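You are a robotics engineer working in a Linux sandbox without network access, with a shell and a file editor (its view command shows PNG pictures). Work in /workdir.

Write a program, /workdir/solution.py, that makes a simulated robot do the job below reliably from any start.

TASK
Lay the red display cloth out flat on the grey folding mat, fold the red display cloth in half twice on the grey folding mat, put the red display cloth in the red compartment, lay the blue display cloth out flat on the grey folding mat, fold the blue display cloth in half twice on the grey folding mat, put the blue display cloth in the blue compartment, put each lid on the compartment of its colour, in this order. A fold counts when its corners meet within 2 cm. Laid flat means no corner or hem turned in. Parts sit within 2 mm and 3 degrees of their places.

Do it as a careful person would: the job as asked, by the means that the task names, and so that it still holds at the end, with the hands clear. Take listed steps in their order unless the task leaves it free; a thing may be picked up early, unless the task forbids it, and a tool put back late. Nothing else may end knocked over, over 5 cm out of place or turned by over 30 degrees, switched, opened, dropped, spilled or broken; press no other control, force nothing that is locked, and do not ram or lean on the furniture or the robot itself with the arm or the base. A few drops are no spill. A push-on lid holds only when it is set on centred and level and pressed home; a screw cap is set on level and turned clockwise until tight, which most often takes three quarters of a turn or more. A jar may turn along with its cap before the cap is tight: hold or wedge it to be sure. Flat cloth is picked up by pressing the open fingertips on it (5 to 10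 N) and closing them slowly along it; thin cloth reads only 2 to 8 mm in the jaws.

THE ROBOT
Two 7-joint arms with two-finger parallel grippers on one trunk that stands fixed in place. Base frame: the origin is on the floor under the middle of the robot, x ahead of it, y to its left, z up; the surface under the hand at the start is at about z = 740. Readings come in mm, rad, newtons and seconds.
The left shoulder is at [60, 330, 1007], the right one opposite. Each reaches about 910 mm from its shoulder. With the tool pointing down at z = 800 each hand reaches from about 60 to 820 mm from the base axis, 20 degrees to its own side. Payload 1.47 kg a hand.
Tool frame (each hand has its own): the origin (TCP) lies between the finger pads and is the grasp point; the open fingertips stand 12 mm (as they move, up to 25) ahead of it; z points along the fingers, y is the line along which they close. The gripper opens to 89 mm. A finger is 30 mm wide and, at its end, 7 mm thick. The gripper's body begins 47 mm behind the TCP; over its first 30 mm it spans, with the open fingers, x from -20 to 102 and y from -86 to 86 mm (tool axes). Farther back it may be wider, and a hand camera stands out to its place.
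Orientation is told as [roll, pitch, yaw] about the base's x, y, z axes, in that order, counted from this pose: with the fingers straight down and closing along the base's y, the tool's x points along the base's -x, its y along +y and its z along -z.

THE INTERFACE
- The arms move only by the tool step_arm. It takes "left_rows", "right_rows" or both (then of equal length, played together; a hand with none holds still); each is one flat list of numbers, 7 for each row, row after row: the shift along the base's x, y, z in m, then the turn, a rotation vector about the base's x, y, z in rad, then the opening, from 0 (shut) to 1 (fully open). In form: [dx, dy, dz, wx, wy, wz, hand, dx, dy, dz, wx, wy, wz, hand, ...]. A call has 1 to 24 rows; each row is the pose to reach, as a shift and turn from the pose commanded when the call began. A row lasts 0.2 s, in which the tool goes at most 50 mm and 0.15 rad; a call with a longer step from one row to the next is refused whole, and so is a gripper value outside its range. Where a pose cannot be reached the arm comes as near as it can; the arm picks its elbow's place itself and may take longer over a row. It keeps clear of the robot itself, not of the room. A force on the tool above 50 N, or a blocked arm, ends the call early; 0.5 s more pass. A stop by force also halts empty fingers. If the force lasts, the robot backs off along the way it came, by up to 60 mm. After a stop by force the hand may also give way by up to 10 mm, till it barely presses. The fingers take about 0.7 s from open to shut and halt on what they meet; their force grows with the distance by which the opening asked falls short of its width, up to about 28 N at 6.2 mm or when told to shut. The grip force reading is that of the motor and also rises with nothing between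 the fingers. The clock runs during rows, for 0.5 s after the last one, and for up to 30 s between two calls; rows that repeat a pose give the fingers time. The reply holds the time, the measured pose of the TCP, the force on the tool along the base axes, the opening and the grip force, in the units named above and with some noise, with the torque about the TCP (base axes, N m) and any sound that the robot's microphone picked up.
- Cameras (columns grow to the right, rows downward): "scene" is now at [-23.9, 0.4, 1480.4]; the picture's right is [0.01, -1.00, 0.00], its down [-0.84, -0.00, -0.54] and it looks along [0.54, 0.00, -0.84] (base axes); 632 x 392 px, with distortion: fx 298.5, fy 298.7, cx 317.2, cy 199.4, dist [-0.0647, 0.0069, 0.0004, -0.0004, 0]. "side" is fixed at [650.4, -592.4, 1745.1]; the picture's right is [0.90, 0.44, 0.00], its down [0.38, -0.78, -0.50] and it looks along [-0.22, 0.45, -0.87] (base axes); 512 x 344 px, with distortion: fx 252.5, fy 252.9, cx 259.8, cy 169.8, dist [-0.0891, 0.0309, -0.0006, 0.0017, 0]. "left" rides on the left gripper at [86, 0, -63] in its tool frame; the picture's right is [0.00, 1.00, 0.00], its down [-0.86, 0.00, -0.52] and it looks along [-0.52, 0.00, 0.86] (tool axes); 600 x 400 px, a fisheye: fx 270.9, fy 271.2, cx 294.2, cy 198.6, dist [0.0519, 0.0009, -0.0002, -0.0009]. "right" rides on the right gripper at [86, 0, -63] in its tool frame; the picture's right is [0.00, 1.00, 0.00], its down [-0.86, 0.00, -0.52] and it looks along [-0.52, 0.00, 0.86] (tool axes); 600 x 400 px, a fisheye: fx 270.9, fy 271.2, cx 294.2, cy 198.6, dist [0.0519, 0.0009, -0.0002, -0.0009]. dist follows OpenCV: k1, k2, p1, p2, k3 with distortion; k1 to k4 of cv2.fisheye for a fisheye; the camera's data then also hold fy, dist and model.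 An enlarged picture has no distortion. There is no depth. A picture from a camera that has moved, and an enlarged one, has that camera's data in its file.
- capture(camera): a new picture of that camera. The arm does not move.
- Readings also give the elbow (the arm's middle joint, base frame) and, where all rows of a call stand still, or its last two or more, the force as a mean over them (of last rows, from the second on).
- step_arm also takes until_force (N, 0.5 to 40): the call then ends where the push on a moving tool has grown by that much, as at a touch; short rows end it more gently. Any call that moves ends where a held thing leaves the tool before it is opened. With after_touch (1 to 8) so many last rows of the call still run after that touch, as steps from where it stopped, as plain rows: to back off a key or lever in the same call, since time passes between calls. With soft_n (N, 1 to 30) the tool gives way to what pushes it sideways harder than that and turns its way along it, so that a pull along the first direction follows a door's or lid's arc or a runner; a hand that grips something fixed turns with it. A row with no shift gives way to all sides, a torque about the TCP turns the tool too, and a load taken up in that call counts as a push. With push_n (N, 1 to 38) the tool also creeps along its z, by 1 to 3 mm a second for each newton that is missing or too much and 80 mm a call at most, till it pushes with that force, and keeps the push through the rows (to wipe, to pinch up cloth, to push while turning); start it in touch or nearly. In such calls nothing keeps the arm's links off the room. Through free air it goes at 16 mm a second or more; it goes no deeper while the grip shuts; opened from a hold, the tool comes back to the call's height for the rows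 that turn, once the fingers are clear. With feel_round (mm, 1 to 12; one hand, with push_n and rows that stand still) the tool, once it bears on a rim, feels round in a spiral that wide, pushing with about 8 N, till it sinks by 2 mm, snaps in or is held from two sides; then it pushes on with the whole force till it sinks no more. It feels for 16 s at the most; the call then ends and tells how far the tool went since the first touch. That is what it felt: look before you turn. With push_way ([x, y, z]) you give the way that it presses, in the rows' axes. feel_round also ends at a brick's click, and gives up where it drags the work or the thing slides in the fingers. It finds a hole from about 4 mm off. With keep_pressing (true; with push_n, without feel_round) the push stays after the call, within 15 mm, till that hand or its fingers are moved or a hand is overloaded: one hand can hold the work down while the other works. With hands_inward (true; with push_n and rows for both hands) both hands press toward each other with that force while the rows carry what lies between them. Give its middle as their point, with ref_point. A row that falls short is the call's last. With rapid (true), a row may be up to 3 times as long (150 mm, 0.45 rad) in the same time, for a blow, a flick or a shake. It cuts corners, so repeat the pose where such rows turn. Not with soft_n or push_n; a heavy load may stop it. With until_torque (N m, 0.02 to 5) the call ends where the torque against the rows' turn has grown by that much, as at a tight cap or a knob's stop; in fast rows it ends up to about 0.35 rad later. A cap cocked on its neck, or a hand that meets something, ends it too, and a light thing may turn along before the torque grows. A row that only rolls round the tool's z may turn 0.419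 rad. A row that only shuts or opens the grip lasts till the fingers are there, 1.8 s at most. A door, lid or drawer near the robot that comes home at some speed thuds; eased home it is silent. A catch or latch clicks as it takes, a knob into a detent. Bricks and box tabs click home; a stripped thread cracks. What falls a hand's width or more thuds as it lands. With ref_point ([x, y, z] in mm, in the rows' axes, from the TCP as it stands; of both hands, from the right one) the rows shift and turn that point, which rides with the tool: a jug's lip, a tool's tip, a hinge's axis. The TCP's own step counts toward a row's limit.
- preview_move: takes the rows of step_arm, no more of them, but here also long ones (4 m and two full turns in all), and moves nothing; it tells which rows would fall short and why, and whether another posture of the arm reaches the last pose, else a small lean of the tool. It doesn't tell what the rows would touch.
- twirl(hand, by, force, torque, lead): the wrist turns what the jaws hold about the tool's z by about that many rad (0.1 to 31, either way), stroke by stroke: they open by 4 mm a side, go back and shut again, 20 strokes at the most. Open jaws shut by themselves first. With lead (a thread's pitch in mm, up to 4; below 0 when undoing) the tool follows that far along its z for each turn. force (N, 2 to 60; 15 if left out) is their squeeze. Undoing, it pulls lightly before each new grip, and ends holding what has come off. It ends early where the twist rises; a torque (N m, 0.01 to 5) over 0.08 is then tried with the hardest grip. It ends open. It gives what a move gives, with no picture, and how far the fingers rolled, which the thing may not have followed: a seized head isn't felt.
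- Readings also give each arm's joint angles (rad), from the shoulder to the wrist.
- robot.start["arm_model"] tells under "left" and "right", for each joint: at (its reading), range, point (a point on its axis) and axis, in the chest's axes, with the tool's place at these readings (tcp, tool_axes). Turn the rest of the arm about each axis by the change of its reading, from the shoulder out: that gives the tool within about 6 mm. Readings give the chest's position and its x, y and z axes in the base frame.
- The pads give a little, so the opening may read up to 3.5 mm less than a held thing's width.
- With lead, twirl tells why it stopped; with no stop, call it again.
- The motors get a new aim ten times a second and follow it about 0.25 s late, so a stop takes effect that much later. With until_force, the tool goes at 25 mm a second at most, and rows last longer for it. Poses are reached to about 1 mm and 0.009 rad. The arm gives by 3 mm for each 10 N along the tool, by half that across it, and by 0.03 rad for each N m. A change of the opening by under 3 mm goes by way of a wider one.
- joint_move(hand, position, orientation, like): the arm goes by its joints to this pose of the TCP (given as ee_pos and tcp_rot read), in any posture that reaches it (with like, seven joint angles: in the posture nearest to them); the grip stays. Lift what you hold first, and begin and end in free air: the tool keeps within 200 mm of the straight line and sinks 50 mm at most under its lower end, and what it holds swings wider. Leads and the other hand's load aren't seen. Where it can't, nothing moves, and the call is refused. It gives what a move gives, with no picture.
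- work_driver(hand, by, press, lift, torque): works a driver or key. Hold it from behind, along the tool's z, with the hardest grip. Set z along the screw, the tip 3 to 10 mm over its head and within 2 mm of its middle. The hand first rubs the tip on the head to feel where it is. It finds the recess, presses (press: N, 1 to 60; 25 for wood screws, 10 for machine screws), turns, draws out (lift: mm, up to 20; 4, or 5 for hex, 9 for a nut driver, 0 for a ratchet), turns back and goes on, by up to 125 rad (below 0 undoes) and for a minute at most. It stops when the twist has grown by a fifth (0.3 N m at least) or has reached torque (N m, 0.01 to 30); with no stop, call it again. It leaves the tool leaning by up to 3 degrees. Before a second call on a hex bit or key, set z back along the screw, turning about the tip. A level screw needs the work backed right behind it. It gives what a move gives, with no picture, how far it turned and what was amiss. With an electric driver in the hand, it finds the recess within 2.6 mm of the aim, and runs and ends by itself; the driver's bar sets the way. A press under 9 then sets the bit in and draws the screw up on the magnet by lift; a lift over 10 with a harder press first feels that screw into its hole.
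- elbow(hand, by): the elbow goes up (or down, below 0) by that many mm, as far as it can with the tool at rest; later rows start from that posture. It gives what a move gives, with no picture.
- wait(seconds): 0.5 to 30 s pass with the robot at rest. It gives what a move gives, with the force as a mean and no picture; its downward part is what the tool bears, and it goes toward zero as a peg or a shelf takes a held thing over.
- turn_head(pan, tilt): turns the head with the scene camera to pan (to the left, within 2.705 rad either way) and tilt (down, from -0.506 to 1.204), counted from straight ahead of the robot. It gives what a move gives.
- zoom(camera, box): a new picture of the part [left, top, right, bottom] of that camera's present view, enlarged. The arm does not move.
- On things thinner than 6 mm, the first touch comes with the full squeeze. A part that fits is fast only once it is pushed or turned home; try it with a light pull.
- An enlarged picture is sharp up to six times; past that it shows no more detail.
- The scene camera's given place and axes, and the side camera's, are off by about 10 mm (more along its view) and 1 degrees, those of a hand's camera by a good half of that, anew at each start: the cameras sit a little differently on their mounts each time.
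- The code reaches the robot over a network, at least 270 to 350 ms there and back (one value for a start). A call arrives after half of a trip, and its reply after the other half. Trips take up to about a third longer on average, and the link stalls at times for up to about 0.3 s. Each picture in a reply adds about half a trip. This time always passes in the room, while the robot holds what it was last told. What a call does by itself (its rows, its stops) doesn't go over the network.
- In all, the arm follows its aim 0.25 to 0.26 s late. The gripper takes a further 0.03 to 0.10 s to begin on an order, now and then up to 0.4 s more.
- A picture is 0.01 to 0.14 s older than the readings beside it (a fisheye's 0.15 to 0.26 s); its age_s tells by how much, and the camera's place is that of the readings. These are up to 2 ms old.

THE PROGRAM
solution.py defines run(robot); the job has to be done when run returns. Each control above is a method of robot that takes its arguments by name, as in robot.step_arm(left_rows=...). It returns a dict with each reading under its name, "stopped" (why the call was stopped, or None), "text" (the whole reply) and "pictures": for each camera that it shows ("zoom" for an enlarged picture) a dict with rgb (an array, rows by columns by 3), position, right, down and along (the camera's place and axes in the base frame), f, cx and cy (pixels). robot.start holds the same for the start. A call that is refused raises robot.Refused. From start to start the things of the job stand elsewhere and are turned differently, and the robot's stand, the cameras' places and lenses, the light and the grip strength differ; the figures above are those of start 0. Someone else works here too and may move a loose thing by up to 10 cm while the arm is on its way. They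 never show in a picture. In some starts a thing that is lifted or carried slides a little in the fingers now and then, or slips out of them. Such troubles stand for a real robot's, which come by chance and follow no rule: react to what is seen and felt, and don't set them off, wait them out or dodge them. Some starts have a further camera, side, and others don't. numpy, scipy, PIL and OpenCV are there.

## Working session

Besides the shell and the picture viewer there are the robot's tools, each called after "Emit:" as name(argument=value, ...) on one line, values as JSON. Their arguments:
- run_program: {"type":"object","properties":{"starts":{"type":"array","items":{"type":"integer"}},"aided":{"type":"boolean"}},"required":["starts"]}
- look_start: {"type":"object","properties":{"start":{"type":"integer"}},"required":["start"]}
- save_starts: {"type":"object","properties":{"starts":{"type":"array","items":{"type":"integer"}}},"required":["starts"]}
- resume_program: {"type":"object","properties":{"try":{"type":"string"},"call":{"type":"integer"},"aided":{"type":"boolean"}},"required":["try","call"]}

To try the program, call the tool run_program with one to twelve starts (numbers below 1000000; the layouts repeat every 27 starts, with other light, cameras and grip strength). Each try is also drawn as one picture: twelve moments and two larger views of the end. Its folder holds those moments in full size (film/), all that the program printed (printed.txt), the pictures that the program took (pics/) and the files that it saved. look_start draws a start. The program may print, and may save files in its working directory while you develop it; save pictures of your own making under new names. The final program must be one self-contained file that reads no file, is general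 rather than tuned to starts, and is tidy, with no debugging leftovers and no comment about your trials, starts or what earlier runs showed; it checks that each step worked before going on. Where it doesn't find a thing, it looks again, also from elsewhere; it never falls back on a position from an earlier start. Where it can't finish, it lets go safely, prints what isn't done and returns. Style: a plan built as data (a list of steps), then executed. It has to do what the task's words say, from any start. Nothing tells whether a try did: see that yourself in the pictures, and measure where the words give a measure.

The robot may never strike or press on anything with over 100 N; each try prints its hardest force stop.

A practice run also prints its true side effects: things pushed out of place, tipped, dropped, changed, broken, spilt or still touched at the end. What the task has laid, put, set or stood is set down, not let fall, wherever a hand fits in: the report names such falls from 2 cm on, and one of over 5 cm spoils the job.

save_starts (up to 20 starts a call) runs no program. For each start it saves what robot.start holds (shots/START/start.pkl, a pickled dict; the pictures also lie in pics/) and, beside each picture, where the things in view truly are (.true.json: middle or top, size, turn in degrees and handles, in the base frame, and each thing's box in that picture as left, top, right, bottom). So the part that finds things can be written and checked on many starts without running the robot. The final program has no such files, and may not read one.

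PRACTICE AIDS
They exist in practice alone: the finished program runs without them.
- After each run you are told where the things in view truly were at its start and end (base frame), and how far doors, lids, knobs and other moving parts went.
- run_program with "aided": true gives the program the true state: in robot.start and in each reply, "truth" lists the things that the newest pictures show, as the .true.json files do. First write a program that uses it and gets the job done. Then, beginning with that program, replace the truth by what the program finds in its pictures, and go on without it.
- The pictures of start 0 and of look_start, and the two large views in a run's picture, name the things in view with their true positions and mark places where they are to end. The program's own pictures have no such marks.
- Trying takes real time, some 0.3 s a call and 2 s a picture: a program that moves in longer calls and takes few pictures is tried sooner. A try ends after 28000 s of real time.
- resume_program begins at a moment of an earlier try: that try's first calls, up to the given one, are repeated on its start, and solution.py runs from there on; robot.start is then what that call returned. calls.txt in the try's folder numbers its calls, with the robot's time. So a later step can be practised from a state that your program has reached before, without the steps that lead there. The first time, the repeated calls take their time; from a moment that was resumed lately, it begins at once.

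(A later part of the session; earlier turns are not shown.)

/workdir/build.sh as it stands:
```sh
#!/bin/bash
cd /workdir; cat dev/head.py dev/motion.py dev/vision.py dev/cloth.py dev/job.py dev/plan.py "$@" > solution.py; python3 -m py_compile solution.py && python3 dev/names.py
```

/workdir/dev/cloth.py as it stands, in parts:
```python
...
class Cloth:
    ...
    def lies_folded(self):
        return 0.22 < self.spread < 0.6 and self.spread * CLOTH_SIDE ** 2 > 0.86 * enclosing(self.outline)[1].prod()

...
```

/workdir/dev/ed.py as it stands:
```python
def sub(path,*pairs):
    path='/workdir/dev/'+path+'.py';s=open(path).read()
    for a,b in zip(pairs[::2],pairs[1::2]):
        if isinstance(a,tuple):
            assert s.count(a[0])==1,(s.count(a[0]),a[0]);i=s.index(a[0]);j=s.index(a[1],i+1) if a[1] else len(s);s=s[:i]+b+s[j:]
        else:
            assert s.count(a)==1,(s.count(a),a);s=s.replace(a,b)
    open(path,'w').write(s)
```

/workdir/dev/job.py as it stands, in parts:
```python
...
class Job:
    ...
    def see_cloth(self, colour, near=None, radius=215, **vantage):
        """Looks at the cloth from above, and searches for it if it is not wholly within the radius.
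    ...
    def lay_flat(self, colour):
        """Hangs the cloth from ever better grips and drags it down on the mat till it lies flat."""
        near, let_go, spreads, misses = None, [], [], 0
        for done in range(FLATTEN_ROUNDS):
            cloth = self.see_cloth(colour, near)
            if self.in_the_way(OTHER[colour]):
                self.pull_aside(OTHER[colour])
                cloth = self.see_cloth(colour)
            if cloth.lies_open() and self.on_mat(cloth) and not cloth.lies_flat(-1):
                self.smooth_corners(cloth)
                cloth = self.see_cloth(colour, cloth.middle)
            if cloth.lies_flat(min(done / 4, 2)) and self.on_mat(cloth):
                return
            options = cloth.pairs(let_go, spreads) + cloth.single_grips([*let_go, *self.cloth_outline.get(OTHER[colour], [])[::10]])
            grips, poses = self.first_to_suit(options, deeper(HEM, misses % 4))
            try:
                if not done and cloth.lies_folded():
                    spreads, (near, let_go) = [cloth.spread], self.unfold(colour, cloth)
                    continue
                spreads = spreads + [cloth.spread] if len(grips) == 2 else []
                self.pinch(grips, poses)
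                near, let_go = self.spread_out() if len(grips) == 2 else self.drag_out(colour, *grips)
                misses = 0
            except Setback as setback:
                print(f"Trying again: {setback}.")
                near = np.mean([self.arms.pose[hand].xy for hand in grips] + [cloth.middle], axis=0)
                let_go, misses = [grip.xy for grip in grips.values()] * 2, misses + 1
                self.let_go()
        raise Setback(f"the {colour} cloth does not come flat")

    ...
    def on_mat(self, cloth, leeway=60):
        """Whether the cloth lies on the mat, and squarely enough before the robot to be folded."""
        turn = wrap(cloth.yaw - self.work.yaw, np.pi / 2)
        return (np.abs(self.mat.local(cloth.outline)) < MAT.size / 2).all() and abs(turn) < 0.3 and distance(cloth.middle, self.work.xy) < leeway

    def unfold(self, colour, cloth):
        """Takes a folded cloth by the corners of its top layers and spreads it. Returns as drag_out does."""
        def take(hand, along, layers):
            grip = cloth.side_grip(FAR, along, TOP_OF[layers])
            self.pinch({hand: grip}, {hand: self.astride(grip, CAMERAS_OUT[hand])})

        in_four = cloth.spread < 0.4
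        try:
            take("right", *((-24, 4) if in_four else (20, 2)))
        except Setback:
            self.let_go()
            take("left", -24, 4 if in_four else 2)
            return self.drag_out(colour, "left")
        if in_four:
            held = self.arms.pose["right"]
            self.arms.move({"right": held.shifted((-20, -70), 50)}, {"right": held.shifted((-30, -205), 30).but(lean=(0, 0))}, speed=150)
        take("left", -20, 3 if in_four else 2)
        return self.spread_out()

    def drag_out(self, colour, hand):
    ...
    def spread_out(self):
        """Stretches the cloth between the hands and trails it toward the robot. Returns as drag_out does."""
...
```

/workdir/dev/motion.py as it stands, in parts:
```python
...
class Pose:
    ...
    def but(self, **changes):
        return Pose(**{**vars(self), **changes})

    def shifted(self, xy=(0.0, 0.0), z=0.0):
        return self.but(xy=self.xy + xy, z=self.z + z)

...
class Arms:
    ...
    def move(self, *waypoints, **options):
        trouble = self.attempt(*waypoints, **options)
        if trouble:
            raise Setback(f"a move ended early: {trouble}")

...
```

```bash
cd /workdir; sed -n 420,720p dev/job.py; cat dev/plan.py
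```

```text
        def abreast(ahead, height):
            return {hand: Pose(work.at((ahead, aside + SIDE[hand] * span / 2)), MAT_Z + height, facings[hand],
                               -SIDE[hand] * splay * work.axes[1]) for hand in HANDS}

        def swung(t):
            frame = Spot(*(middle + t * (work.xy - middle)), work.yaw - (1 - t) * turn)
            return {hand: held[hand].blend(pose, t).but(xy=frame.at((0, SIDE[hand] * span / 2)), z=pose.z - 200 * (1 - t) ** 2)
                    for hand, pose in abreast(0, 280).items()}

        for splay in (0, 0.15, 0.3):
            swing = [swung(t) for t in np.linspace(0, 1, 6)]
            if arms.keeps_apart(arms.rows(swing)):
                break
        arms.move(*swing)
        self.check_holding(HANDS)
        narrowest, span = span, 1.45 * CLOTH_SIDE
        arms.attempt(abreast(0, 280), speed=22, until_force=2.5)
        self.check_holding(HANDS)
        span = max(narrowest, distance(arms.pose["left"].xy, arms.pose["right"].xy) - 8)
        end, aside = 22 - CLOTH_SIDE / 2, max(0.0, span - CLOTH_SIDE) / 2
        arms.move(abreast(10, 280), abreast(end + 300, 275), abreast(end + 285, 225), abreast(end + 55, 40), abreast(end, 15), speed=200)
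        self.release(HANDS, -work.axes[0])
        return work.at((-15, aside)), [work.at((end - 15, aside + SIDE[hand] * (span / 2 + 15))) for hand in HANDS]

    # Folding

    def fold_over(self, colour, grips, poses, corners, flap, fold):
        """Pinches a hem and carries it in an arc onto the opposite corners, which are measured again on the way.

        corners tells by hand which one it holds and which one it aims at. flap is the length of hem in the fingers,
        less what has slipped where they read thin. Returns the corners that it has covered.
        """
        arms = self.arms
        self.pinch(grips, poses)
        held = {hand: arms.pose[hand].but(lean=(0, 0)) for hand in poses}
        facings, way = each(held, lambda pose: pose.facing), unit(sum(grip.inward for grip in grips.values()))
        if max(map(arms.width, poses)) > BUNCHED_WIDTH:
            self.put_back(grips, fold.layers // 2)
            raise Setback("the hem has bunched up in the fingers")
        slipped = {hand: np.interp(arms.width(hand), (1.7, 2.5), (7, 0)) for hand in poses}
        beside = {hand: across(way) * ((grips[hand].xy - own) @ across(way) + fold.lead[1]) + way * (fold.lead[0] - flap + slipped[hand])
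                  for hand, (own, _) in corners.items()}
        goals = {hand: aim + beside[hand] for hand, (_, aim) in corners.items()}

        def arc(stations):
            return [{hand: pose.but(xy=pose.xy + t * (goals[hand] - pose.xy), z=MAT_Z + z, lean=-way * fold.lean * np.clip(3 * t - 1.5, 0, 1))
                     for hand, pose in held.items()} for t, z in stations]

        arms.move(*arc(FOLD_RISE), speed=150)
        self.check_holding(poses)
        covered = {hand: find_corner(self.eyes.look(hand), colour, aim - 15 * way, self.cloth.yaw, aim - self.cloth.middle, self.box)
                   for hand, (_, aim) in corners.items()}
        goals = {hand: corner + beside[hand] for hand, corner in covered.items()}
        radius = np.mean([distance(goals[hand], pose.xy) for hand, pose in held.items()]) / 2
        arms.move(*arc([(t, z) for t, z in FOLD_FALL if z > fold.height + 5]), speed=150)
        arms.take_bearings(poses)
        arms.move(*arc([(0.5 + np.sqrt(1 - (fold.height / radius) ** 2) / 2, fold.height)]), least_rows=2)
        self.release(poses, way, 12 + 2 * fold.layers)
        self.stroke({hand: Grip(goal + flap * way, -way) for hand, goal in goals.items()}, facings, fold.layers, flap + 17)
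        return list(covered.values())

    def fold(self, colour, move, pinch, is_ready):
        """Makes the folding move, again if it fails and leaves the cloth as it was. Returns what the move returns."""
        for misses in range(4):
            if not is_ready(self.cloth) or not self.on_mat(self.cloth, 110):
                break
            try:
                return move(colour, deeper(pinch, misses % 3), *self.cloth.corners())
            except Setback as setback:
                print(f"Trying again: {setback}.")
                self.let_go()
            self.see_cloth(colour, self.cloth.middle)
        raise Unfolded(f"the {colour} cloth no longer lies ready for it")

    def check_corners(self, colour, cloth, view, corners, z, hidden=()):
        """Makes sure that the layers meet at the corners, with a margin for their thickness."""
        self.layers = {corner: cloth.layers(view, corner, z, hidden) for corner in corners}
        gap = max(pdist(points).max() for points in self.layers.values())
        if gap > CORNERS_MEET - 2:
            raise Unfolded(f"the corners of the {colour} cloth are {gap:.0f} mm apart")

    def fold_once(self, colour):
        covered = self.fold(colour, self.halve, HEM, Cloth.lies_open)
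        if not self.see_cloth(colour, self.cloth.middle).lies_halved():
            raise Unfolded(f"the {colour} cloth does not lie in half")
        self.check_corners(colour, self.cloth, self.view, (FAR_RIGHT, FAR_LEFT), MAT_Z + 1, covered)

    def fold_again(self, colour):
        covered = self.fold(colour, self.quarter, TWO_LAYERS, Cloth.lies_halved)
        self.see_packet(colour, covered - self.mat.axes.sum(axis=0) * CLOTH_SIDE / 4, covered + self.layers[FAR_LEFT])
        self.press_crease()

    def see_packet(self, colour, near, hidden=()):
        """Looks at the twice folded cloth from above its open corner and makes sure that it is well folded."""
        if not self.see_cloth(colour, near, 130, height=330, offset=(50, 70)).lies_quartered():
            raise Unfolded(f"the {colour} cloth does not lie in four")
        self.check_corners(colour, self.cloth, self.view, (FAR_LEFT,), MAT_Z + 1, hidden)

    def halve(self, colour, pinch, near_right, far_right, far_left, near_left):
        grips = {hand: self.cloth.side_grip(NEAR, SIDE[hand] * 15, pinch) for hand in HANDS}
        poses = {hand: self.astride(grip, CAMERAS_OUT[hand]) for hand, grip in grips.items()}
        corners = {"left": (near_left, far_left), "right": (near_right, far_right)}
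        return self.fold_over(colour, grips, poses, corners, pinch.depth - 3, FIRST_FOLD)

    def quarter(self, colour, pinch, near_right, far_right, far_left, near_left):
        """Folds the right half onto the left one and strokes the open corner down."""
        grip = self.cloth.side_grip(RIGHT, -FROM_OPEN_CORNER, pinch)
        pose = self.astride(grip, 0)
        hand = "left" if self.effort("left", grip, pose) == 0 else "right"
        if hand == "right":
            self.arms.travel({"left": self.arms.aside("left", far_left)})
        right, left = ((self.layers[corner].min(axis=0) + self.layers[corner].max(axis=0)) / 2 for corner in (FAR_RIGHT, FAR_LEFT))
        covered, = self.fold_over(colour, {hand: grip}, {hand: pose}, {hand: (far_right + right - left, far_left)}, pinch.depth, SECOND_FOLD)
        corner = Grip(covered, unit(across(grip.inward) - grip.inward))
        self.stroke({hand: corner}, {hand: self.facing_along(hand, corner.xy, heading(corner.inward) + np.pi / 2)}, 4, 56)
        return covered

    def press_crease(self):
        """Runs the two fingers apart along the first crease, so that the folded cloth keeps its shape when carried."""
        arms = self.arms
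        edge = self.cloth.side_grip(PRESSED_SIDE, 56 if PRESSED_SIDE == NEAR else -56)
        xy = edge.xy + 9 * edge.inward
        hand = min(HANDS, key=lambda hand: arms.range_to(hand, self.cloth.middle))
        low = Pose(xy, MAT_Z + 5.4, self.facing_along(hand, xy, heading(edge.inward)), opening=4)
        arms.approach({hand: low.shifted(z=32)})
        arms.take_bearings([hand])
        arms.move(*(({hand: low.but(opening=opening).shifted(z=z)}, rows)
                    for opening, z, rows in ((4, 20, 1), (30, 0.5, 5), (84, 0, 8), (86, -1, 3), (86, 32, 3))))

    # Putting away

    def compartment(self, colour):
        return Spot(*self.box.at(COMPARTMENT_AT[colour]), self.box.yaw)

    def take_packet(self):
        """Pinches the folded cloth by its first crease, in line with the open corner so that no layer lags behind."""
        grips = {"right": self.cloth.side_grip(NEAR, self.cloth.sides()[NEAR] / 2 - OFF_THE_MIDDLE, FOUR_LAYERS)}
        self.pinch(grips, each(grips, lambda grip: self.astride(grip, CAMERAS_OUT["right"])))
        if self.arms.width("right") < PACKET_WIDTH:
            self.put_back(grips, 4)
            raise Setback("the fingers did not get all the layers")
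        return grips["right"]

    def carry_packet(self, colour, grip):
        """Swings the folded cloth round on the mat and trails it over the box's wall into its compartment."""
        arms, hand, size = self.arms, "right", self.cloth.sides()

        def way(stations):
            goal, last = self.compartment(colour), grip.pinch.depth - size[RIGHT] / 2 - 9
            return [{hand: Pose(goal.at((2 - OFF_THE_MIDDLE + min(short, 100) / 9, last + short)), BOX_FLOOR + z, goal.yaw)}
                    for short, z in stations]

        held, at_the_wall = arms.pose[hand], way(TO_THE_WALL)[0][hand]
        turning = [{hand: held.blend(at_the_wall, turn).but(xy=held.xy + (at_the_wall.xy - held.xy) * shares - back * grip.inward)}
                   for turn, shares, back in ((0.15, (0, 0.1), 14), (0.4, (0.05, 0.3), 24), (0.78, (0.4, 0.6), 15), (1, (0.85, 0.85), 0))]
        arms.move(*turning, *way(TO_THE_WALL), speed=100)
        if not self.box_stands(11):
            box, seen = find_box(self.eyes.look("scene", ring(self.box.xy, 330)), self.box.xy)
            if seen < 0.4:
                raise Setback("the box has moved")
            self.box = box
            arms.move(*way(TO_THE_WALL), speed=100)
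        self.check_holding([hand])
        arms.move(*way(OVER_THE_WALL), speed=100)
        arms.attempt(*way(DOWN_INSIDE), speed=100, until_force=6)
        self.release([hand], -0.4 * self.box.axes[1], 26)

    def check_packet(self, colour):
        self.see_box()
        place = self.compartment(colour)
        view = self.look_down(place.xy, 135, "right", 330, 0.0, np.array([-45, 45]) @ place.axes)
        outline = find_packet(view, colour, place)
        if outline is None or not Cloth(outline).lies_quartered():
            raise Unfolded(f"the {colour} cloth does not lie folded in its compartment")
        self.check_corners(colour, Cloth(outline), view, (NEAR_LEFT,), BOX_FLOOR + 4)

    def take_out(self, colour):
        """Pinches up a cloth that lies badly in its compartment and trails it back onto the mat."""
        place = self.compartment(colour)
        for local, skim in (((-34, 32), TOP_OF[4].skim), ((0, 0), None), ((20, 35), None), ((-25, 35), None)):
            grip = Grip(place.at(local), place.axes[0], PLEAT._replace(skim=skim))
            pose = self.astride(grip, self.facing_along("right", grip.xy, place.yaw + np.pi / 2)).but(z=BOX_FLOOR + (0 if skim else 2))
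            with suppress(Setback):
                self.pinch({"right": grip}, {"right": pose})
                self.arms.move({"right": self.arms.pose["right"].shifted(z=120)}, speed=120)
                self.drag_out(colour, "right")
                return

    def stow(self, colour):
        if colour in self.cloth_outline:
            self.see_box()
            self.see_packet(colour, self.cloth.middle)
            grip = self.take_packet()
            try:
                self.carry_packet(colour, grip)
            except Setback as setback:
                self.let_go()
                if self.box.local(self.arms.pose["right"].xy)[1] > BOX_SIZE[1] / 2:
                    raise Unfolded(setback) from None
            del self.cloth_outline[colour]
        try:
            self.check_packet(colour)
        except Unfolded:
            self.take_out(colour)
            raise

    # Lids

    def see_lid(self, colour):
        for view in self.overviews(self.box.at((0, -200)), "right"):
            lid = find_lid(view, colour, self.box.at((0, -150)), TABLE_Z + LID_THICKNESS)
            if lid:
                view = self.look_down(lid.xy, 190, "right", 300, self.arms.bearing("right", lid.xy))
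                lid = find_lid(view, colour, lid.xy, np.clip(lid.z, TABLE_Z + LID_THICKNESS, BOX_TOP))
            if lid:
                return lid
        raise Setback(f"the {colour} lid is not to be seen")

    def take_lid(self, lid):
        """Grips the lid by its knob, after a last look that it is still there, and lifts it. Returns it as lifted."""
        arms, hand = self.arms, "right"
        high = arms.reachable(hand, Pose(lid.xy, CLEAR_Z + 10, arms.bearing(hand, lid.xy), opening=60))
        arms.travel({hand: high.but(z=lid.z + 35)})
        close = lid.fit(self.eyes.look(hand))
        if close.seen < 0.4 or distance(close.middle, lid.middle) > 12:
            raise Setback(f"the {lid.colour} lid has moved")
        arms.take_bearings([hand])
        grasp = high.but(xy=close.xy, z=close.z + 2.5 + 30 * close.tilt, opening=45)
        self.lid_taken_at = grasp.but(opening=0)
        arms.move(({hand: grasp}, 4), ({hand: grasp.but(opening=18).shifted(z=0.4)}, 4), {hand: self.lid_taken_at})
        if arms.width(hand) < 12:
            raise Setback(f"the {lid.colour} lid's knob was missed")
        return self.carry_lid(close, close.moved((0, 0, 12), Rotation.identity()), speed=40)

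    def carry_lid(self, lid, *goals, **options):
        """Moves the hand so that the lid in it goes through the goals. Returns where the lid then should be."""
        arms, hand = self.arms, "right"
        arms.take_bearings([hand])
        start, waypoints = arms.pose[hand], []
        for goal in goals:
            turn = goal.turn * lid.turn.inv()
            waypoints.append({hand: Pose.of_tool(goal.middle + turn.apply(start.tcp - lid.middle), turn * start.rotation, start.facing, 0)})
        trouble = arms.attempt(*waypoints, **options)
        if arms.width(hand) < 12 or (trouble and "until_force" not in options):
            raise Setback(f"the {lid.colour} lid was not carried: {trouble}")
        end = arms.measured(hand)
        turn = end.rotation * start.rotation.inv()
        return lid.moved(end.tcp + turn.apply(lid.middle - start.tcp) - lid.middle, turn)

    def seat_lid(self, lid):
        """Lines the held lid up just over its compartment and presses it home."""
        def over_seat(height, nudge=(0, 0)):
            yaw = lid.yaw + wrap(self.box.yaw - lid.yaw, np.pi / 2)
            return Lid.level(lid.colour, Spot(*self.compartment(lid.colour).at(nudge), yaw), SEATED_Z + height)

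        for nudge in LID_NUDGES:
            lid = self.carry_lid(lid, lid.moved((0, 0, SEATED_Z + 45 - lid.z), Rotation.identity()), over_seat(45), speed=130)
            if not self.box_stands(5):
                back = dict(self.arms.pose)
                self.see_box("left")
                self.arms.travel(back)
                lid = self.carry_lid(lid.fit(self.eyes.look("right")), over_seat(45), speed=130)
            goal = over_seat(PLUG_DEPTH + 3, nudge)
            for _ in range(5):
                lid = lid.fit(self.eyes.look("right"))
                if distance(lid.xy, goal.xy) < 0.5 and abs(lid.z - goal.z) < 2 and (goal.turn * lid.turn.inv()).magnitude() < 0.012:
                    break
                lid = self.carry_lid(lid, goal, speed=40)
            lid = self.carry_lid(lid, over_seat(-6, nudge), speed=8, until_force=8).fit(self.eyes.look("right"))
            if lid.z < SEATED_Z + 2 and lid.tilt < 0.02:
                return
        raise Setback(f"the {lid.colour} lid does not go home")

    def lid_is_on(self, colour, view):
        seat = Lid.level(colour, self.compartment(colour), SEATED_Z)
        lid = seat.fit(view)
        return (lid.seen > 0.7 and distance(lid.xy, seat.xy) < 1.9 and -6 < lid.z - seat.z < 2
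                and (lid.turn * seat.turn.inv()).magnitude() < 0.025)

    def put_lid(self, colour):
        if self.lid_is_on(colour, self.see_box()):
            return
        self.seat_lid(self.take_lid(self.see_lid(colour)))
        opened = self.arms.pose["right"].but(opening=45).shifted(z=0.5)
        self.arms.move(({"right": opened}, 4), ({"right": opened.shifted(z=40)}, 3))
        self.lid_taken_at = None
        if not self.lid_is_on(colour, self.see_box()):
            raise Setback(f"the {colour} lid does not sit right")

    def withdraw(self):
        """Lifts the open hands clear of everything."""
        self.arms.attempt(each(self.arms.pose, lambda pose: pose.but(z=max(pose.z, TABLE_Z + 200))))


# ---------------------------------------------------------------- the plan

# back tells how many steps to go back when the cloth has come unfolded.
Step = namedtuple("Step", "words action arguments tries back")

PLAN = [
    Step("find the mat and the box", Job.survey, (), 3, 0),
    *(step for colour in COLOURS for step in (
        Step(f"lay the {colour} cloth out flat on the mat", Job.lay_flat, (colour,), 4, 0),
        Step(f"fold the {colour} cloth in half", Job.fold_once, (colour,), 6, 1),
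        Step(f"fold the {colour} cloth in half again", Job.fold_again, (colour,), 6, 2),
        Step(f"put the {colour} cloth in the {colour} compartment", Job.stow, (colour,), 6, 3))),
    *(Step(f"put the {colour} lid on the {colour} compartment", Job.put_lid, (colour,), 6, 0) for colour in COLOURS),
]


def run(robot):
    job, done, setbacks = Job(robot), 0, Counter()
    while done < len(PLAN) and setbacks[done] < PLAN[done].tries:
        step = PLAN[done]
        try:
            step.action(job, *step.arguments)
            print(f"Done: {step.words}.")
            done += 1
        except (Setback, robot.Refused) as setback:
            print(f"Could not {step.words}: {setback}.")
            job.let_go()
            setbacks[done] += 1
            if isinstance(setback, Unfolded) and setbacks[done] < step.tries:
                done -= step.back
    job.withdraw()
    for step in PLAN[done:]:
        print(f"Not done: {step.words}.")
```

```bash
cd /workdir; cat dev/cloth.py; cat dev/spy.py dev/exp12.py dev/exp14.py dev/exp15.py
```

```text
# ---------------------------------------------------------------- reading a cloth's shape

# A pinch begins with one finger depth mm in from the grip's point and the other margin mm out from it, the first one
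# higher by tilt. They meet at the outer finger (meet 0), which draws the top layer along, or at the inner one (meet 1).
# The fingertips press hard, or else stay at the height skim, where they take nothing but the top one of several layers.
Pinch = namedtuple("Pinch", "depth margin meet tilt last_tilt skim", defaults=[None])
HEM, PLEAT = Pinch(24, 8, 0.0, 0.03, 0.04), Pinch(19, 19, 0.5, 0.0, 0.0)
TWO_LAYERS, FOUR_LAYERS = Pinch(40, 8, 1.0, 0.035, 0.08), Pinch(43, 8, 1.0, 0.03, 0.05)
TOP_OF = {layers: Pinch(42, -9, 0.3, -0.01, -0.02, 1.1 * layers - 1.2) for layers in (2, 3, 4)}
Grip = namedtuple("Grip", "xy inward pinch", defaults=[HEM])
Tip = namedtuple("Tip", "index xy angle bluntness")
RIGHT, FAR, NEAR = 0, 1, 3
NEAR_RIGHT, FAR_RIGHT, FAR_LEFT, NEAR_LEFT = range(4)
CUT_CORNER = 7.0


def deeper(pinch, misses):
    return pinch._replace(depth=pinch.depth + 4 * misses, margin=pinch.margin + 3 * misses)


class Cloth:
    """A cloth as seen from above: its outline, anticlockwise with a point for every mm, and the tips on it."""

    def __init__(self, outline):
        points = gaussian_filter1d(outline, 1.2, axis=0, mode="wrap")
        area = cv2.contourArea(points.astype(np.float32), True)
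        points = np.vstack([points, points[:1]])[::1 if area > 0 else -1]
        along = np.r_[0, np.cumsum(np.linalg.norm(np.diff(points, axis=0), axis=1))]
        self.outline = np.stack([np.interp(np.arange(along[-1]), along, values) for values in points.T], axis=1)
        self.spread = abs(area) / CLOTH_SIDE ** 2
        self.middle, self.yaw = self.outline.mean(axis=0), wrap(enclosing(self.outline)[0].yaw, np.pi / 2)
        coarse, fine = self.angles(0, 14), self.angles(0, 5)
        wide = self.angles(5, 30)
        indices = np.flatnonzero((coarse == minimum_filter1d(coarse, 25, mode="wrap")) & (coarse < 150))
        self.tips = [Tip(k, self.outline[k], wide[k], fine[k]) for k in indices]

    def point(self, index):
        return self.outline[np.asarray(index) % len(self.outline)]

    def angles(self, near, far):
        """The inner angle, in degrees, between the stretches of outline on either side of each point."""
        k = np.arange(len(self.outline))
        ahead, behind = ((self.point(k + way * far) - self.point(k + way * near)) @ [1, 1j] for way in (1, -1))
        return np.degrees(np.angle(behind * ahead.conj()) + 0.6) % 360 - np.degrees(0.6)

    def bulges(self, first, length):
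        """How far the outline stands out of, and falls back from, the chord over a stretch of it."""
        points = self.point(first + np.sign(length) * np.arange(abs(length) + 1))
        inward = (points - points[0]) @ across(unit(points[-1] - points[0])) * np.sign(length)
        return -inward.min(), inward.max()

    def straight_run(self, tip, way):
        return next((run for run in range(20, 260, 4) if max(self.bulges(tip.index + 3 * way, way * run)) > 4), 260)

    def grip(self, tip, way, along=15):
        """A grip on the hem, so far from the tip along the outline (way is 1 or -1)."""
        k = tip.index + way * int(along)
        return Grip(self.point(k), way * across(unit(self.point(k + 16 * way) - self.point(k - 10 * way))))

    def edge_grip(self, xy, inward, pinch):
        """A grip where a finger that comes in along the line through xy meets the cloth."""
        in_line = self.outline[np.abs((self.outline - xy) @ across(inward)) < FINGER_WIDTH / 2]
        return Grip(xy + inward * ((in_line - xy) @ inward).min(), inward, pinch)

    def side_grip(self, side, along, pinch=HEM):
        """A grip on a side of the cloth, so far from its first corner (or back from its second one, below zero)."""
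        first, second = np.roll(self.corners(), -side, axis=0)[:2]
        hem = unit(second - first)
        return self.edge_grip((first if along > 0 else second) + along * hem, across(hem), pinch)

    def extremes(self):
        """The indices of the four outermost points: near right, far right, far left, near left."""
        return [int(np.argmax(self.outline @ towards(self.yaw + np.pi / 4 * k))) for k in (-3, -1, 1, 3)]

    def corners(self):
        """Where the sides would meet at the four outermost points if no corner were bent."""
        return np.array([squared_corner(self.point(k + np.arange(-40, 41)), self.yaw, self.point(k) - self.middle)
                         for k in self.extremes()])

    def sides(self):
        """The lengths of the right, far, left and near side."""
        return np.linalg.norm(np.roll(self.corners(), -1, axis=0) - self.corners(), axis=1)

    def corners_cut(self):
        """How much is missing at each corner."""
        return cdist(self.corners(), self.outline).min(axis=1)

    def layers(self, view, corner, z, hidden):
        """Where the layers' own corners lie, counted from one of the four corners: those in view and those known to be hidden."""
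        point = self.corners()[corner]
        axes = np.array([axis * np.sign(axis @ (self.middle - point)) for axis in Spot(0, 0, self.yaw).axes])
        close = self.outline[np.linalg.norm(self.outline - point, axis=1) < 60]
        outermost = [close[np.argmin(close @ axes.T @ towards(angle))] for angle in (0.4, np.pi / 2 - 0.4)]
        insets = [max(0.0, innermost_hem(view, point, along, inward, z)) for inward, along in permutations(axes)]
        return np.array([*outermost, point + insets @ axes, *(xy for xy in hidden if distance(xy, point) < 60)]) - point

    def lies_open(self):
        return self.spread > 0.95 and self.sides().min() > 0.94 * CLOTH_SIDE

    def lies_flat(self, slack=0.0):
        return (self.spread > 0.99 - slack / 400 and self.sides().min() > CLOTH_SIDE - 4 - slack
                and self.corners_cut().max() < CUT_CORNER + slack)

    def lies_folded(self):
        return 0.22 < self.spread < 0.6 and self.spread * CLOTH_SIDE ** 2 > 0.86 * enclosing(self.outline)[1].prod()

    def lies_halved(self):
        return 0.46 < self.spread < 0.56 and (np.abs(self.sides() - [127, 258, 127, 258]) < [8, 12, 8, 12]).all()

    def lies_quartered(self):
        return 0.22 < self.spread < 0.31 and (np.abs(self.sides() - 122) < 24).all()

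    def pairs(self, let_go, spreads):
        """Pairs of grips, the best first, given where the cloth was let go and its spreads before the last two-handed moves."""
        no_gain = bool(spreads) and self.spread < spreads[-1] + 0.03 and len(let_go) == 2
        stalled = len(spreads) > 2 and self.spread < min(spreads[-3] + 0.05, 0.9)
        hems = [] if stalled else self.hem_pairs(let_go, no_gain)
        options = self.side_pairs() if self.spread > 0.93 else []
        options += hems if self.spread > 0.54 else []
        options += self.side_pairs()[:1] if self.spread > 0.78 and not stalled else []
        options += self.triangle_pairs(let_go) if 0 < len(spreads) < 4 and len(let_go) == 2 and self.spread < 0.65 else []
        options += hems if self.spread > 0.4 and spreads else []
        return options + (self.head_and_tail_pairs(let_go) if len(let_go) == 1 else [])

    def side_pairs(self):
        """Grips for a cloth that lies open. Taken by its far side it is turned over, so tucked-under corners come on top."""
        along = 15 + 1.4 * np.maximum(self.corners_cut() - 4, 0)
        right, far, left, near = ((self.side_grip(side, along[side]), self.side_grip(side, -along[side - 3])) for side in range(4))
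        round_the_corner = [(right[1], far[1]), (right[1], left[0])]
        return [far, *round_the_corner, right, near] if along.max() > 19 else [far, near, *round_the_corner]

    def triangle_pairs(self, let_go):
        """Grips for a cloth that was held by opposite corners: one of these, and the corner that hung lowest."""
        ends = [min(self.tips, key=lambda tip: distance(tip.xy, xy)) for xy in let_go]
        upward = across(unit(ends[1].xy - ends[0].xy))
        apex = max(self.tips, key=lambda tip: abs((tip.xy - ends[0].xy) @ upward) - 0.3 * tip.angle)
        if distance(ends[0].xy, ends[1].xy) < 1.15 * CLOTH_SIDE or apex.angle > 135 or abs((apex.xy - ends[0].xy) @ upward) < 95:
            return []
        options = []
        for end in ends:
            way = 1 if (apex.index - end.index) % len(self.outline) < len(self.outline) / 2 else -1
            options += [(100 * (top == way) + 20 * (foot != way) - self.straight_run(apex, -way) / 4 + end.bluntness,
                         (self.grip(end, foot, 22), self.grip(apex, top, 12))) for top, foot in product((1, -1), repeat=2)]
        return [grips for _, grips in sorted(options, key=lambda option: option[0])]

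    def hem_pairs(self, let_go, fresh):
        """Pairs of grips at what may be the two ends of one hem, the likeliest first; if fresh, not the pair just let go."""
        options = []
        for a, b in permutations(self.tips, 2):
            length, span = (b.index - a.index) % len(self.outline), distance(a.xy, b.xy)
            if not 0.74 * CLOTH_SIDE < span < 1.04 * CLOTH_SIDE or length > 1.3 * CLOTH_SIDE:
                continue
            out, back = self.bulges(a.index, length)
            doubt = max(0, 0.96 * CLOTH_SIDE - span) / 25 + max(0, span - CLOTH_SIDE) / 5 + max(0, out - 6) / 10 + max(0, back - 8) / 20
            for tip in (a, b):
                doubt += max(0, tip.angle - 96) / 10 + max(0, 82 - tip.angle) / 40 + max(0, tip.bluntness - 125) / 25
            used = sum(any(distance(tip.xy, xy) < 45 for xy in let_go) for tip in (a, b))
            doubt += 0.4 * used
            if doubt < 3 and not (fresh and used == 2):
                options += [(doubt + 0.8 * (first == second), (self.grip(a, first), self.grip(b, second)))
                            for first, second in ((1, -1), (1, 1), (-1, -1))]
        return [grips for _, grips in sorted(options, key=lambda option: option[0])]

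    def head_and_tail_pairs(self, let_go):
        """Grips for a cloth that was dragged out by one point. Its tail is a free corner; stretched between the head
        and the hem beside that corner, the cloth keeps just one fold, which leaves a whole hem uncovered."""
        tail = max(self.tips, key=lambda tip: distance(tip.xy, let_go[0]))
        head = max(self.tips, key=lambda tip: distance(tip.xy, tail.xy))
        length = distance(head.xy, tail.xy)
        if length < 1.08 * CLOTH_SIDE:
            return []
        run, way = max((self.straight_run(tail, way), way) for way in (1, -1))
        free = length > 1.22 * CLOTH_SIDE and 65 < tail.angle < 115 and run > 60
        return [(self.grip(head, side, 18), self.grip(tail, way, along))
                for along in (min(run - 28, 58) if free else 15, 30) for side in (-way, way)]

    def single_grips(self, shunned):
        """Grips at the tips, first at those that are most like a free corner and away from the shunned places."""
        def doubt(tip):
            return (max(tip.angle, 70) + tip.bluntness - 0.3 * distance(tip.xy, self.middle)
                    + 80 * any(distance(tip.xy, xy) < 45 for xy in shunned))

        return [(self.grip(tip, pick((1, -1), key=lambda way: (self.straight_run(tip, way), way)), along),)
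                for along, pick in ((17, max), (17, min), (55, max)) for tip in sorted(self.tips, key=doubt)]

# ---------------- development harness ----------------
import time as _time, pickle as _pickle, os as _os, traceback as _tb, sys as _sys
cv2.setNumThreads(1);np.set_printoptions(precision=2,suppress=True,linewidth=200)
import signal as _signal, threading as _threading, builtins as _builtins
class Watchdog(BaseException): pass
def _alarm(*a): raise Watchdog()
_log=open('log.txt','w')
def print(*a,**k): _builtins.print(*a,file=_log,flush=True)
class Spy:
    def __init__(s,robot,limit=900):
        _signal.signal(_signal.SIGALRM,_alarm);_signal.alarm(limit)
        t=_threading.Timer(limit+90,lambda:_os._exit(3));t.daemon=True;t.start()
        s._r=robot;s.start=robot.start;s.Refused=robot.Refused;s.n=0;s.truth={};s.t0=_time.time();s.last=robot.start;s._truth(robot.start);s.job=None
        try: s.id=int(_os.getcwd().split('start')[-1].split('_')[0])
        except Exception: s.id=0
    def _truth(s,o):
        t=o.get('truth',[])
        if isinstance(t,dict): t=t['things']
        for x in t: s.truth[x['name']]=x
        return t
    def __getattr__(s,name):
        def f(**k):
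            try: o=getattr(s._r,name)(**k);s.n+=1
            except s.Refused as e: print('   REFUSED',name,e);raise
            opts={a:(round(b,2) if isinstance(b,float) else b) for a,b in k.items() if not a.endswith('_rows') and a not in('box','position','orientation','like')}
            fr=_sys._getframe(1);who=[]
            while fr and len(who)<2:
                if isinstance(fr.f_locals.get('self'),Job) and not fr.f_code.co_name.startswith(('<','_')): who.append(fr.f_code.co_name)
                fr=fr.f_back
            who='<'.join(who)
            line='#%d %s %s%s r%.0f t%s'%(s.n,who,'' if name=='step_arm' else name,list(opts.values()) or '',_time.time()-s.t0,o.get('time_s',''))
            if 'left_ee_pos' in o:
                s.last=o
                for h in('left','right'):
                    if h+'_rows' in k or k.get('hand')==h:
                        line+=' | %s n%d %s F%s w%.1f g%.0f j%.1f,%.1f,%.1f,%.1f'%(h[0].upper(),len(k.get(h+'_rows',[]))//7,o[h+'_ee_pos'],[round(x) for x in o[h+'_ft_force']],o[h+'_grip_width'],o[h+'_grasp_force'],o[h+'_joint angles'][2],*o[h+'_joint angles'][4:])
                ex=[l for l in o['text'].split('\n') if not l.startswith(('left_','right_','chest','head','time_s','left joints','right joints'))]
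                if ex: line+=' !! '+' / '.join(ex)
            print(line.replace(', ',','))
            if o.get('pictures'):
                tr=s._truth(o)
                for c,p in o['pictures'].items():
                    cam=k.get('camera','scene');j=s.job
                    cv2.imwrite('p%03d.png'%s.n,p['rgb'][:,:,::-1],[cv2.IMWRITE_PNG_COMPRESSION,1])
                    _pickle.dump(dict(pic={a:b for a,b in p.items() if a!='rgb'},cam=cam,who=who,truth=tr,mount=j and j.eyes.mount[cam],gains=j and j.eyes.gains[cam],mat=j and j.mat and j.mat.numbers(),box=j and j.box and j.box.numbers(),
                                      reading={a:b for a,b in s.last.items() if a not in('pictures','truth','text')}),open('p%03d.pkl'%s.n,'wb'))
            return o
        return f
def _after(cls,name,fn):
    old=getattr(cls,name)
    def _new(self,*a,**k):
        r=old(self,*a,**k)
        try: fn(self,r,*a)
        except Exception: print(_tb.format_exc())
        return r
    setattr(cls,name,_new)
_looks=[]
def _save(): _pickle.dump(_looks,open('looks.pkl','wb'))
def _cl(self,c,colour,*a):
    t=self.robot.truth.get(colour+' display cloth',{});_looks.append(dict(n=self.robot.n,colour=colour,outline=c.outline,truth=t,grips={},step=_sys._getframe(2).f_code.co_name));_save()
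    print('   CLOTH',colour,'spread %.2f'%c.spread,'sides',c.sides().round(),'cut',c.corners_cut().round(),'TRUE',t.get('lies_open'),t.get('top_z'),np.array(t.get('own_corners',[]),int).tolist())
_after(Job,'see_cloth',_cl)
_old_pinch=Job.pinch
def _pinch(self,grips,poses,*a,**k):
    if _looks: _looks[-1]['grips']={h:tuple(g[:2]) for h,g in grips.items()};_save()
    try: return _old_pinch(self,grips,poses,*a,**k)
    finally:
        if _looks: _looks[-1]['widths']={h:self.arms.width(h) for h in grips};_save()
Job.pinch=_pinch
def _rel(self,name,key,spot):
    t=self.robot.truth.get(name)
    return (spot.xy.round(1),round(np.degrees(spot.yaw),1)) if not t else ('err',(spot.xy-t[key][:2]).round(1),round(np.degrees(wrap(spot.yaw-np.radians(t['yaw']),np.pi/2)),1))
_after(Eyes,'calibrate',lambda self,r,*a:print('   CAL',*_rel(self,'grey folding mat','top',r[0]),np.round(r[1],2),{c:(m*[1,1,1,1e3,1e3,1e3]).round(1).tolist() for c,m in self.mount.items()}))
_after(Job,'survey',lambda self,r,*a:print('   HEIGHT',self.arms.height_error))
_after(Job,'see_box',lambda self,r,*a:print('   BOX',*_rel(self,'cloth box','centre',self.box)))
_after(Job,'see_lid',lambda self,r,c,*a:print('   LID',*_rel(self,c+' box lid','centre',r)))
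def _lf(self,r,*a):
    t=_spy[0].truth.get(self.colour+' box lid')
    if _sys._getframe(2).f_code.co_name!='find_lid': print('   LIDFIT',r.middle.round(1),'tilt %.1f seen %.2f'%(np.degrees(r.tilt),r.seen),t and ('err',(r.middle-t['centre']+[0,0,4]).round(1),round(float(np.degrees(wrap(r.yaw-np.radians(t['yaw']),np.pi/2))),1),t['tilt']))
_spy=[]
_after(Lid,'fit',_lf)
_after(Job,'__init__',lambda self,r,robot:_spy.append(robot))
_after(Block,'fit',lambda self,r,v,s,*a:_sys._getframe(2).f_code.co_name in('box_stands','see_box') and print('   BOXFIT',(r[0].numbers()-s.numbers()).round(2),round(r[1],2)))
_after(Job,'__init__',lambda self,r,robot:setattr(robot,'job',self))
_old_fc=find_corner
def find_corner(view,colour,near,*a):
    p=_old_fc(view,colour,near,*a);t=_spy[0].truth.get(colour+' display cloth',{})
    print('   CORNER',near.round(),p.round(),'TRUE',np.array(t.get('own_corners',[]),int).tolist());return p
def trace(*names):
    def after(self,res,*a):
        fr=_sys._getframe(1)
        while fr and fr.f_code.co_name not in names: fr=fr.f_back
        if not fr: return
        r=self.robot;h=min(HANDS,key=lambda h:self.pose[h].z);o=r._r.zoom(camera=h,box=[134,50,454,370]);r._truth(o);r.k=vars(r).get('k',0)+1
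        cv2.imwrite('t%03d.png'%r.k,o['pictures']['zoom']['rgb'][:,:,::-1])
        print('   TRACE%d'%r.k,fr.f_code.co_name[:4],*('%s%d,%d,%d w%.1f'%(h[0],*m.xy,m.z-MAT_Z,m.opening) for h in HANDS for m in[self.measured(h)] if m.z<930),'|',*('%d,%d,%d'%(x,y,z-MAT_Z) for x,y,z in r.truth[(_looks[-1]['colour'])+' display cloth']['own_corners']))
    _after(Arms,'play',after)
def _kind(name,k):
    old=getattr(Cloth,name)
    def _new(self,*a):
        r=old(self,*a)
        for g in r: _kinds[id(g[0].xy)]=(k,g)
        return r
    setattr(Cloth,name,_new)
_kinds={}
for _n,_k in(('side_pairs','S'),('triangle_pairs','t'),('hem_pairs','h'),('head_and_tail_pairs','d'),('single_grips','s')): _kind(_n,_k)
def _fts(self,r,*a): _looks[-1]['kind']=[_kinds[id(g.xy)][0] for g in r[0].values() if id(g.xy) in _kinds][0]
_after(Job,'first_to_suit',_fts)
def _flat(self,r,*a): _looks[-1]['flat']=True;_save()
_after(Job,'lay_flat',_flat)
def snap(j,tag):
    r=j.robot;h=min(HANDS,key=lambda h:j.arms.pose[h].z);r.zoom(camera=h,box=[134,50,454,370]);t=r.truth[_looks[-1]['colour']+' display cloth']
    print('   SNAP',(tag,r.n,_looks[-1]['colour'],t['own_corners'],t['top_z'],j.arms.width(h)))
def _run(robot,run=run):
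    PLAN[:]=[s._replace(action=getattr(Job,s.action.__name__,s.action)) for s in PLAN];run(robot)
def _gap(self,g,view,corner,z,hidden):
    r=_spy[0];t=r.truth.get(_looks[-1]['colour']+' display cloth',{})
    print('   GAP',(r.n,_looks[-1]['colour'],'four' if self.spread<.4 else 'half%d'%corner,z,round(float(pdist(g).max()),1),self.sides().round().tolist(),t.get('own_corners')))
    print('   LAYERS',g.round().astype(int).tolist())
_after(Cloth,'layers',_gap)
def run(robot):
    r=Spy(robot,2100)
    try: _run(r)
    except BaseException: print(_tb.format_exc()[-900:])
import glob as _glob
def restore(r,d,n):
    j=Job(r)
    for f in sorted(_glob.glob(d+'/p[0-9]*.pkl')):
        if int(f[-7:-4])<=n:
            o=_pickle.load(open(f,'rb'));j.eyes.mount[o['cam']]=o['mount'];j.eyes.gains[o['cam']]=o['gains']
    j.mat=Spot(*o['mat']);j.box=Spot(*o['box']);j.work=Spot(*j.mat.at(np.clip(j.mat.local((480, 0)), (-46, -12), (35, 5))), j.mat.yaw)
    j.arms.height_error=dict.fromkeys(HANDS,-.65);j.arms.take_bearings(HANDS);return j
def run(robot):
    if robot.start['time_s']>1:
        r=Spy(robot,200);j=restore(r,'/workdir/runs/041_start13',186)
        try: j.strip_fingers();j.see_cloth('red',j.mat.xy)
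        except BaseException: print(_tb.format_exc()[-900:])
        return
    r=Spy(robot,2400);k=[r.id]
    def again(j,c):
        global PRESSED_SIDE
        k[0]+=1;PRESSED_SIDE=(NEAR,RIGHT)[k[0]%2];print('   VARIANT near','RxxN'[PRESSED_SIDE]);j.fold_again(c)
    _after(Job,'stroke',lambda j,res,*a:_sys._getframe(3).f_code.co_name=='quarter' and snap(j,'str'))
    PLAN[:]=[s._replace(action={'fold_again':again}.get(s.action.__name__,s.action)) for s in PLAN]
    try: _run(r)
    except BaseException: print(_tb.format_exc()[-900:])
import glob as _glob
def restore(r,d,n):
    j=Job(r);j.eyes.full.update({c:r._r.capture(camera=c)["pictures"][c] for c in("scene","right","left") if c not in j.eyes.full})
    for f in sorted(_glob.glob(d+'/p[0-9]*.pkl')):
        if int(f[-7:-4])<=n:
            o=_pickle.load(open(f,'rb'));j.eyes.mount[o['cam']]=o['mount'];j.eyes.gains[o['cam']]=o['gains']
    j.mat=Spot(*o['mat']);j.box=Spot(*o['box']);j.work=Spot(*j.mat.at(np.clip(j.mat.local((480, 0)), (-46, -12), (35, 5))), j.mat.yaw)
    j.arms.height_error=dict.fromkeys(HANDS,-.65);j.arms.take_bearings(HANDS)
    L=[l for l in _pickle.load(open(d+'/looks.pkl','rb')) if l['n']<=n];j.cloth=Cloth(L[-1]['outline']);_looks.append(L[-1]);return j
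def run(robot):
    q=open('/workdir/dev/queue.txt').read().split('\n');open('/workdir/dev/queue.txt','w').write('\n'.join(q[1:]))
    d,n,code=q[0].split(' ',2);r=Spy(robot,300);j=restore(r,'/workdir/runs/'+d,int(n));print('   EXP',q[0]);col=_looks[-1]['colour']
    globals().update(j=j,col=col)
    try: exec(code,globals())
    except BaseException: print(_tb.format_exc()[-900:])
def stow(*p):
    global FOUR_LAYERS,PACKET_WIDTH
    FOUR_LAYERS,PACKET_WIDTH=Pinch(*p),0
    g=j.take_packet();snap(j,'up');j.carry_packet(col,g);j.look_down(j.compartment(col).xy,135,'right',260,0.0)
def top(side,along,p,z):
    a=j.arms;g=j.cloth.side_grip(side,along,Pinch(*p));pose=j.astride(g,0 if side%2==0 else 1.57);h='left'
    above,pressed,met=j.pinch_stages({h:g},{h:pose});pressed,met=({h:x[h].but(z=MAT_Z+z)} for x in(pressed,met))
    a.travel({**above,'right':a.aside('right',g.xy)});a.take_bearings([h]);shut=each(met,lambda q:q.but(opening=0))
    a.move((pressed,5),(met,pose.opening/4),(met,2));a.move(shut,(shut,3),each(shut,lambda q:q.shifted(z=50)),speed=80);snap(j,'up')
    a.move(each(shut,lambda q:q.shifted((-60,0),z=300)));snap(j,'hi')
```

```bash
cd /workdir/dev; cp job.py job_057.py; python3 - <<'E'
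from ed import sub
sub('job','''        if in_four:
            held = self.arms.pose["right"]
            self.arms.move({"right": held.shifted((-20, -70), 50)}, {"right": held.shifted((-30, -205), 30).but(lean=(0, 0))}, speed=150)
        take("left", -20, 3 if in_four else 2)
        return self.spread_out()
''','''        right = self.arms.pose["right"]
        if in_four:
            self.arms.move({"right": right.shifted((-30, -35), 35)}, {"right": right.shifted((-70, -90), 15).but(lean=(0.1, 0.4))}, speed=150)
        take("left", -20, 3 if in_four else 2)
        left = self.arms.pose["left"].shifted(z=70)
        self.arms.move({"left": left, "right": right.but(xy=left.xy - (0, 205), z=left.z)})
        return self.spread_out()
''','if not done and cloth.lies_folded():','if not done and cloth.lies_folded() and self.on_mat(cloth, 150):')
E
cd ..; ./build.sh dev/spy.py dev/exp12.py dev/exp15.py; cat > dev/queue.txt <<'E'
044_start13 102 c=j.see_cloth(col,j.cloth.middle);n,l=j.unfold(col,c);j.see_cloth(col,n)
044_start11 89 c=j.see_cloth(col,j.cloth.middle);n,l=j.unfold(col,c);j.see_cloth(col,n)
E
nproc
```

```text
2
```

Emit:
resume_program(try="044_start13", call=102, aided=true)

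```text
start 13: the program ran to its end; ended at 326 s after 19 calls; force stops 0; side effects: none; picture: runs/058_start13/film.png
truly, at the start (base frame, mm): red display cloth middle [338.0, 441.0, 758.0], its own corners [[365.0, 408.0, 742.0], [362.0, 349.0, 763.0], [270.0, 352.0, 741.0], [387.0, 505.0, 770.0]], 25% lying open; grey folding mat top [440.0, 86.0, 742.0], turned -90.0 degrees; red compartment top [337.0, -197.0, 746.0], turned -90.0 degrees; blue display cloth middle [533.0, 361.0, 759.0], its own corners [[490.0, 376.0, 741.0], [501.0, 442.0, 751.0], [634.0, 409.0, 741.0], [497.0, 300.0, 772.0]], 25% lying open; blue compartment top [513.0, -197.0, 746.0], turned -90.0 degrees; red box lid middle [587.0, -450.0, 756.0], turned -159.0 degrees; blue box lid middle [343.0, -453.0, 756.0], turned -101.0 degrees; cloth box middle [425.0, -197.0, 762.0], turned -90.0 degrees
truly, at the end (base frame, mm): red display cloth middle [460.0, 73.0, 746.0], its own corners [[331.0, -22.0, 752.0], [387.0, 190.0, 743.0], [579.0, 194.0, 743.0], [577.0, -62.0, 752.0]], 85% lying open; grey folding mat top [440.0, 86.0, 742.0], turned -90.0 degrees; red compartment top [337.0, -197.0, 746.0], turned -90.0 degrees; blue display cloth middle [533.0, 361.0, 759.0], its own corners [[490.0, 376.0, 741.0], [501.0, 442.0, 751.0], [634.0, 409.0, 741.0], [497.0, 300.0, 772.0]], 25% lying open; blue compartment top [513.0, -197.0, 746.0], turned -90.0 degrees; red box lid middle [587.0, -450.0, 756.0], turned -159.0 degrees; blue box lid middle [343.0, -453.0, 756.0], turned -101.0 degrees; cloth box middle [425.0, -197.0, 762.0], turned -90.0 degrees
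```

```bash
cd /workdir; d=$(ls -d runs/058*); cut -c1-230 $d/log.txt; ls $d
```

```text
   EXP 044_start13 102 c=j.see_cloth(col,j.cloth.middle);n,l=j.unfold(col,c);j.see_cloth(col,n)
#1 look_down<see_cloth  r4 t282.0 | L n11 [479.4,546.9,953.7] F[0,0,0] w88.1 g0 j-0.4,0.0,1.1,-0.4 | R n11 [426.9,167.3,1066.6] F[1,0,0] w88.8 g0 j0.3,-0.4,1.5,2.1
#2 look_down<see_cloth zoom['right'] r5 t
   CLOTH red spread 0.27 sides [131. 138. 131. 131.] cut [3. 3. 7. 3.] TRUE 0.27 757.0 [[552, 214, 754], [549, 227, 750], [555, 218, 753], [555, 219, 744]]
#3 pinch<take  r7 t285.1 | L n8 [479.6,602.5,953.8] F[0,0,0] w88.1 g0 j-0.4,0.1,1.1,-0.5 | R n8 [532.1,205.1,788.9] F[0,1,0] w32.7 g0 j0.2,-0.2,1.1,2.4
#4 pinch<take  r15 t289.3 | R n17 [535.7,202.7,771.8] F[-1,0,3] w3.3 g3 j0.2,-0.2,1.1,2.4
#5 pinch<take  r29 t296.6 | R n6 [535.2,202.1,795.7] F[0,0,0] w2.5 g28 j0.2,-0.2,1.1,2.4
#6 unfold  r34 t299.2 | R n5 [462.5,104.5,812.4] F[-1,0,1] w2.5 g28 j0.5,-0.0,0.3,2.2
#7 pinch<take  r40 t303.2 | L n15 [530.3,205.5,788.2] F[1,1,0] w33.0 g0 j-0.1,0.1,0.6,1.9
#8 pinch<take  r48 t307.5 | L n17 [537.0,207.0,770.6] F[-1,0,2] w3.5 g2 j-0.1,0.1,0.6,1.9
#9 pinch<take  r53 t309.9 | L n6 [534.4,206.2,793.1] F[1,0,0] w2.7 g28 j-0.1,0.1,0.6,1.9
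#10 unfold  r57 t311.3 | L n3 [533.8,196.8,865.0] F[0,-16,0] w2.7 g28 j-0.1,0.0,0.8,1.9 | R n3 [529.9,10.3,865.1] F[1,16,-1] w2.5 g28 j0.4,-0.1,0.9,2.2
#11 spread_out<unfold  r62 t313.8 | L n8 [470.8,166.8,1047.3] F[1,-12,-1] w2.7 g28 j-0.1,0.0,1.3,1.9 | R n8 [469.8,-17.1,1048.1] F[0,13,0] w2.5 g28 j0.4,-0.0,1.3,2.2
#12 spread_out<unfold [2.5] r65 t315.2 | L n19 [470.5,165.0,1047.8] F[0,-5,0] w2.7 g28 j-0.1,0.0,1.3,1.9 | R n19 [469.4,-15.9,1050.3] F[0,6,0] w2.5 g28 j0.4,-0.0,1.3,2.2 !! stopped in row 3 (left hand): the force on the tool chang
#13 spread_out<unfold  r75 t319.6 | L n18 [374.6,167.6,782.2] F[1,-16,0] w2.7 g28 j-0.0,0.0,0.5,2.0 | R n18 [370.6,-19.7,784.0] F[0,17,0] w2.5 g28 j0.4,-0.2,0.5,2.5
#14 release<spread_out  r79 t321.6 | L n6 [360.5,175.3,820.8] F[0,0,0] w15.7 g0 j-0.0,-0.0,0.6,2.1 | R n6 [358.7,-27.2,820.8] F[0,0,-1] w16.2 g0 j0.4,-0.1,0.7,2.4
#15 look_down<see_cloth  r80 t325.0 | L n9 [459.0,474.2,947.6] F[1,0,0] w89.0 g0 j-0.5,-0.1,1.0,1.3 | R n9 [424.5,124.5,1062.5] F[0,0,0] w88.9 g0 j0.5,-0.5,1.7,2.1
#16 look_down<see_cloth zoom['right'] r81 t
   CLOTH red spread 0.89 sides [254. 258. 221. 228.] cut [9. 1. 6. 1.] TRUE 0.85 777.0 [[331, -22, 752], [387, 190, 743], [579, 194, 743], [577, -62, 752]]
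calls.txt
film
film.png
log.txt
looks.pkl
p002.pkl
p002.png
p016.pkl
p016.png
pics
printed.txt
solution.py
```

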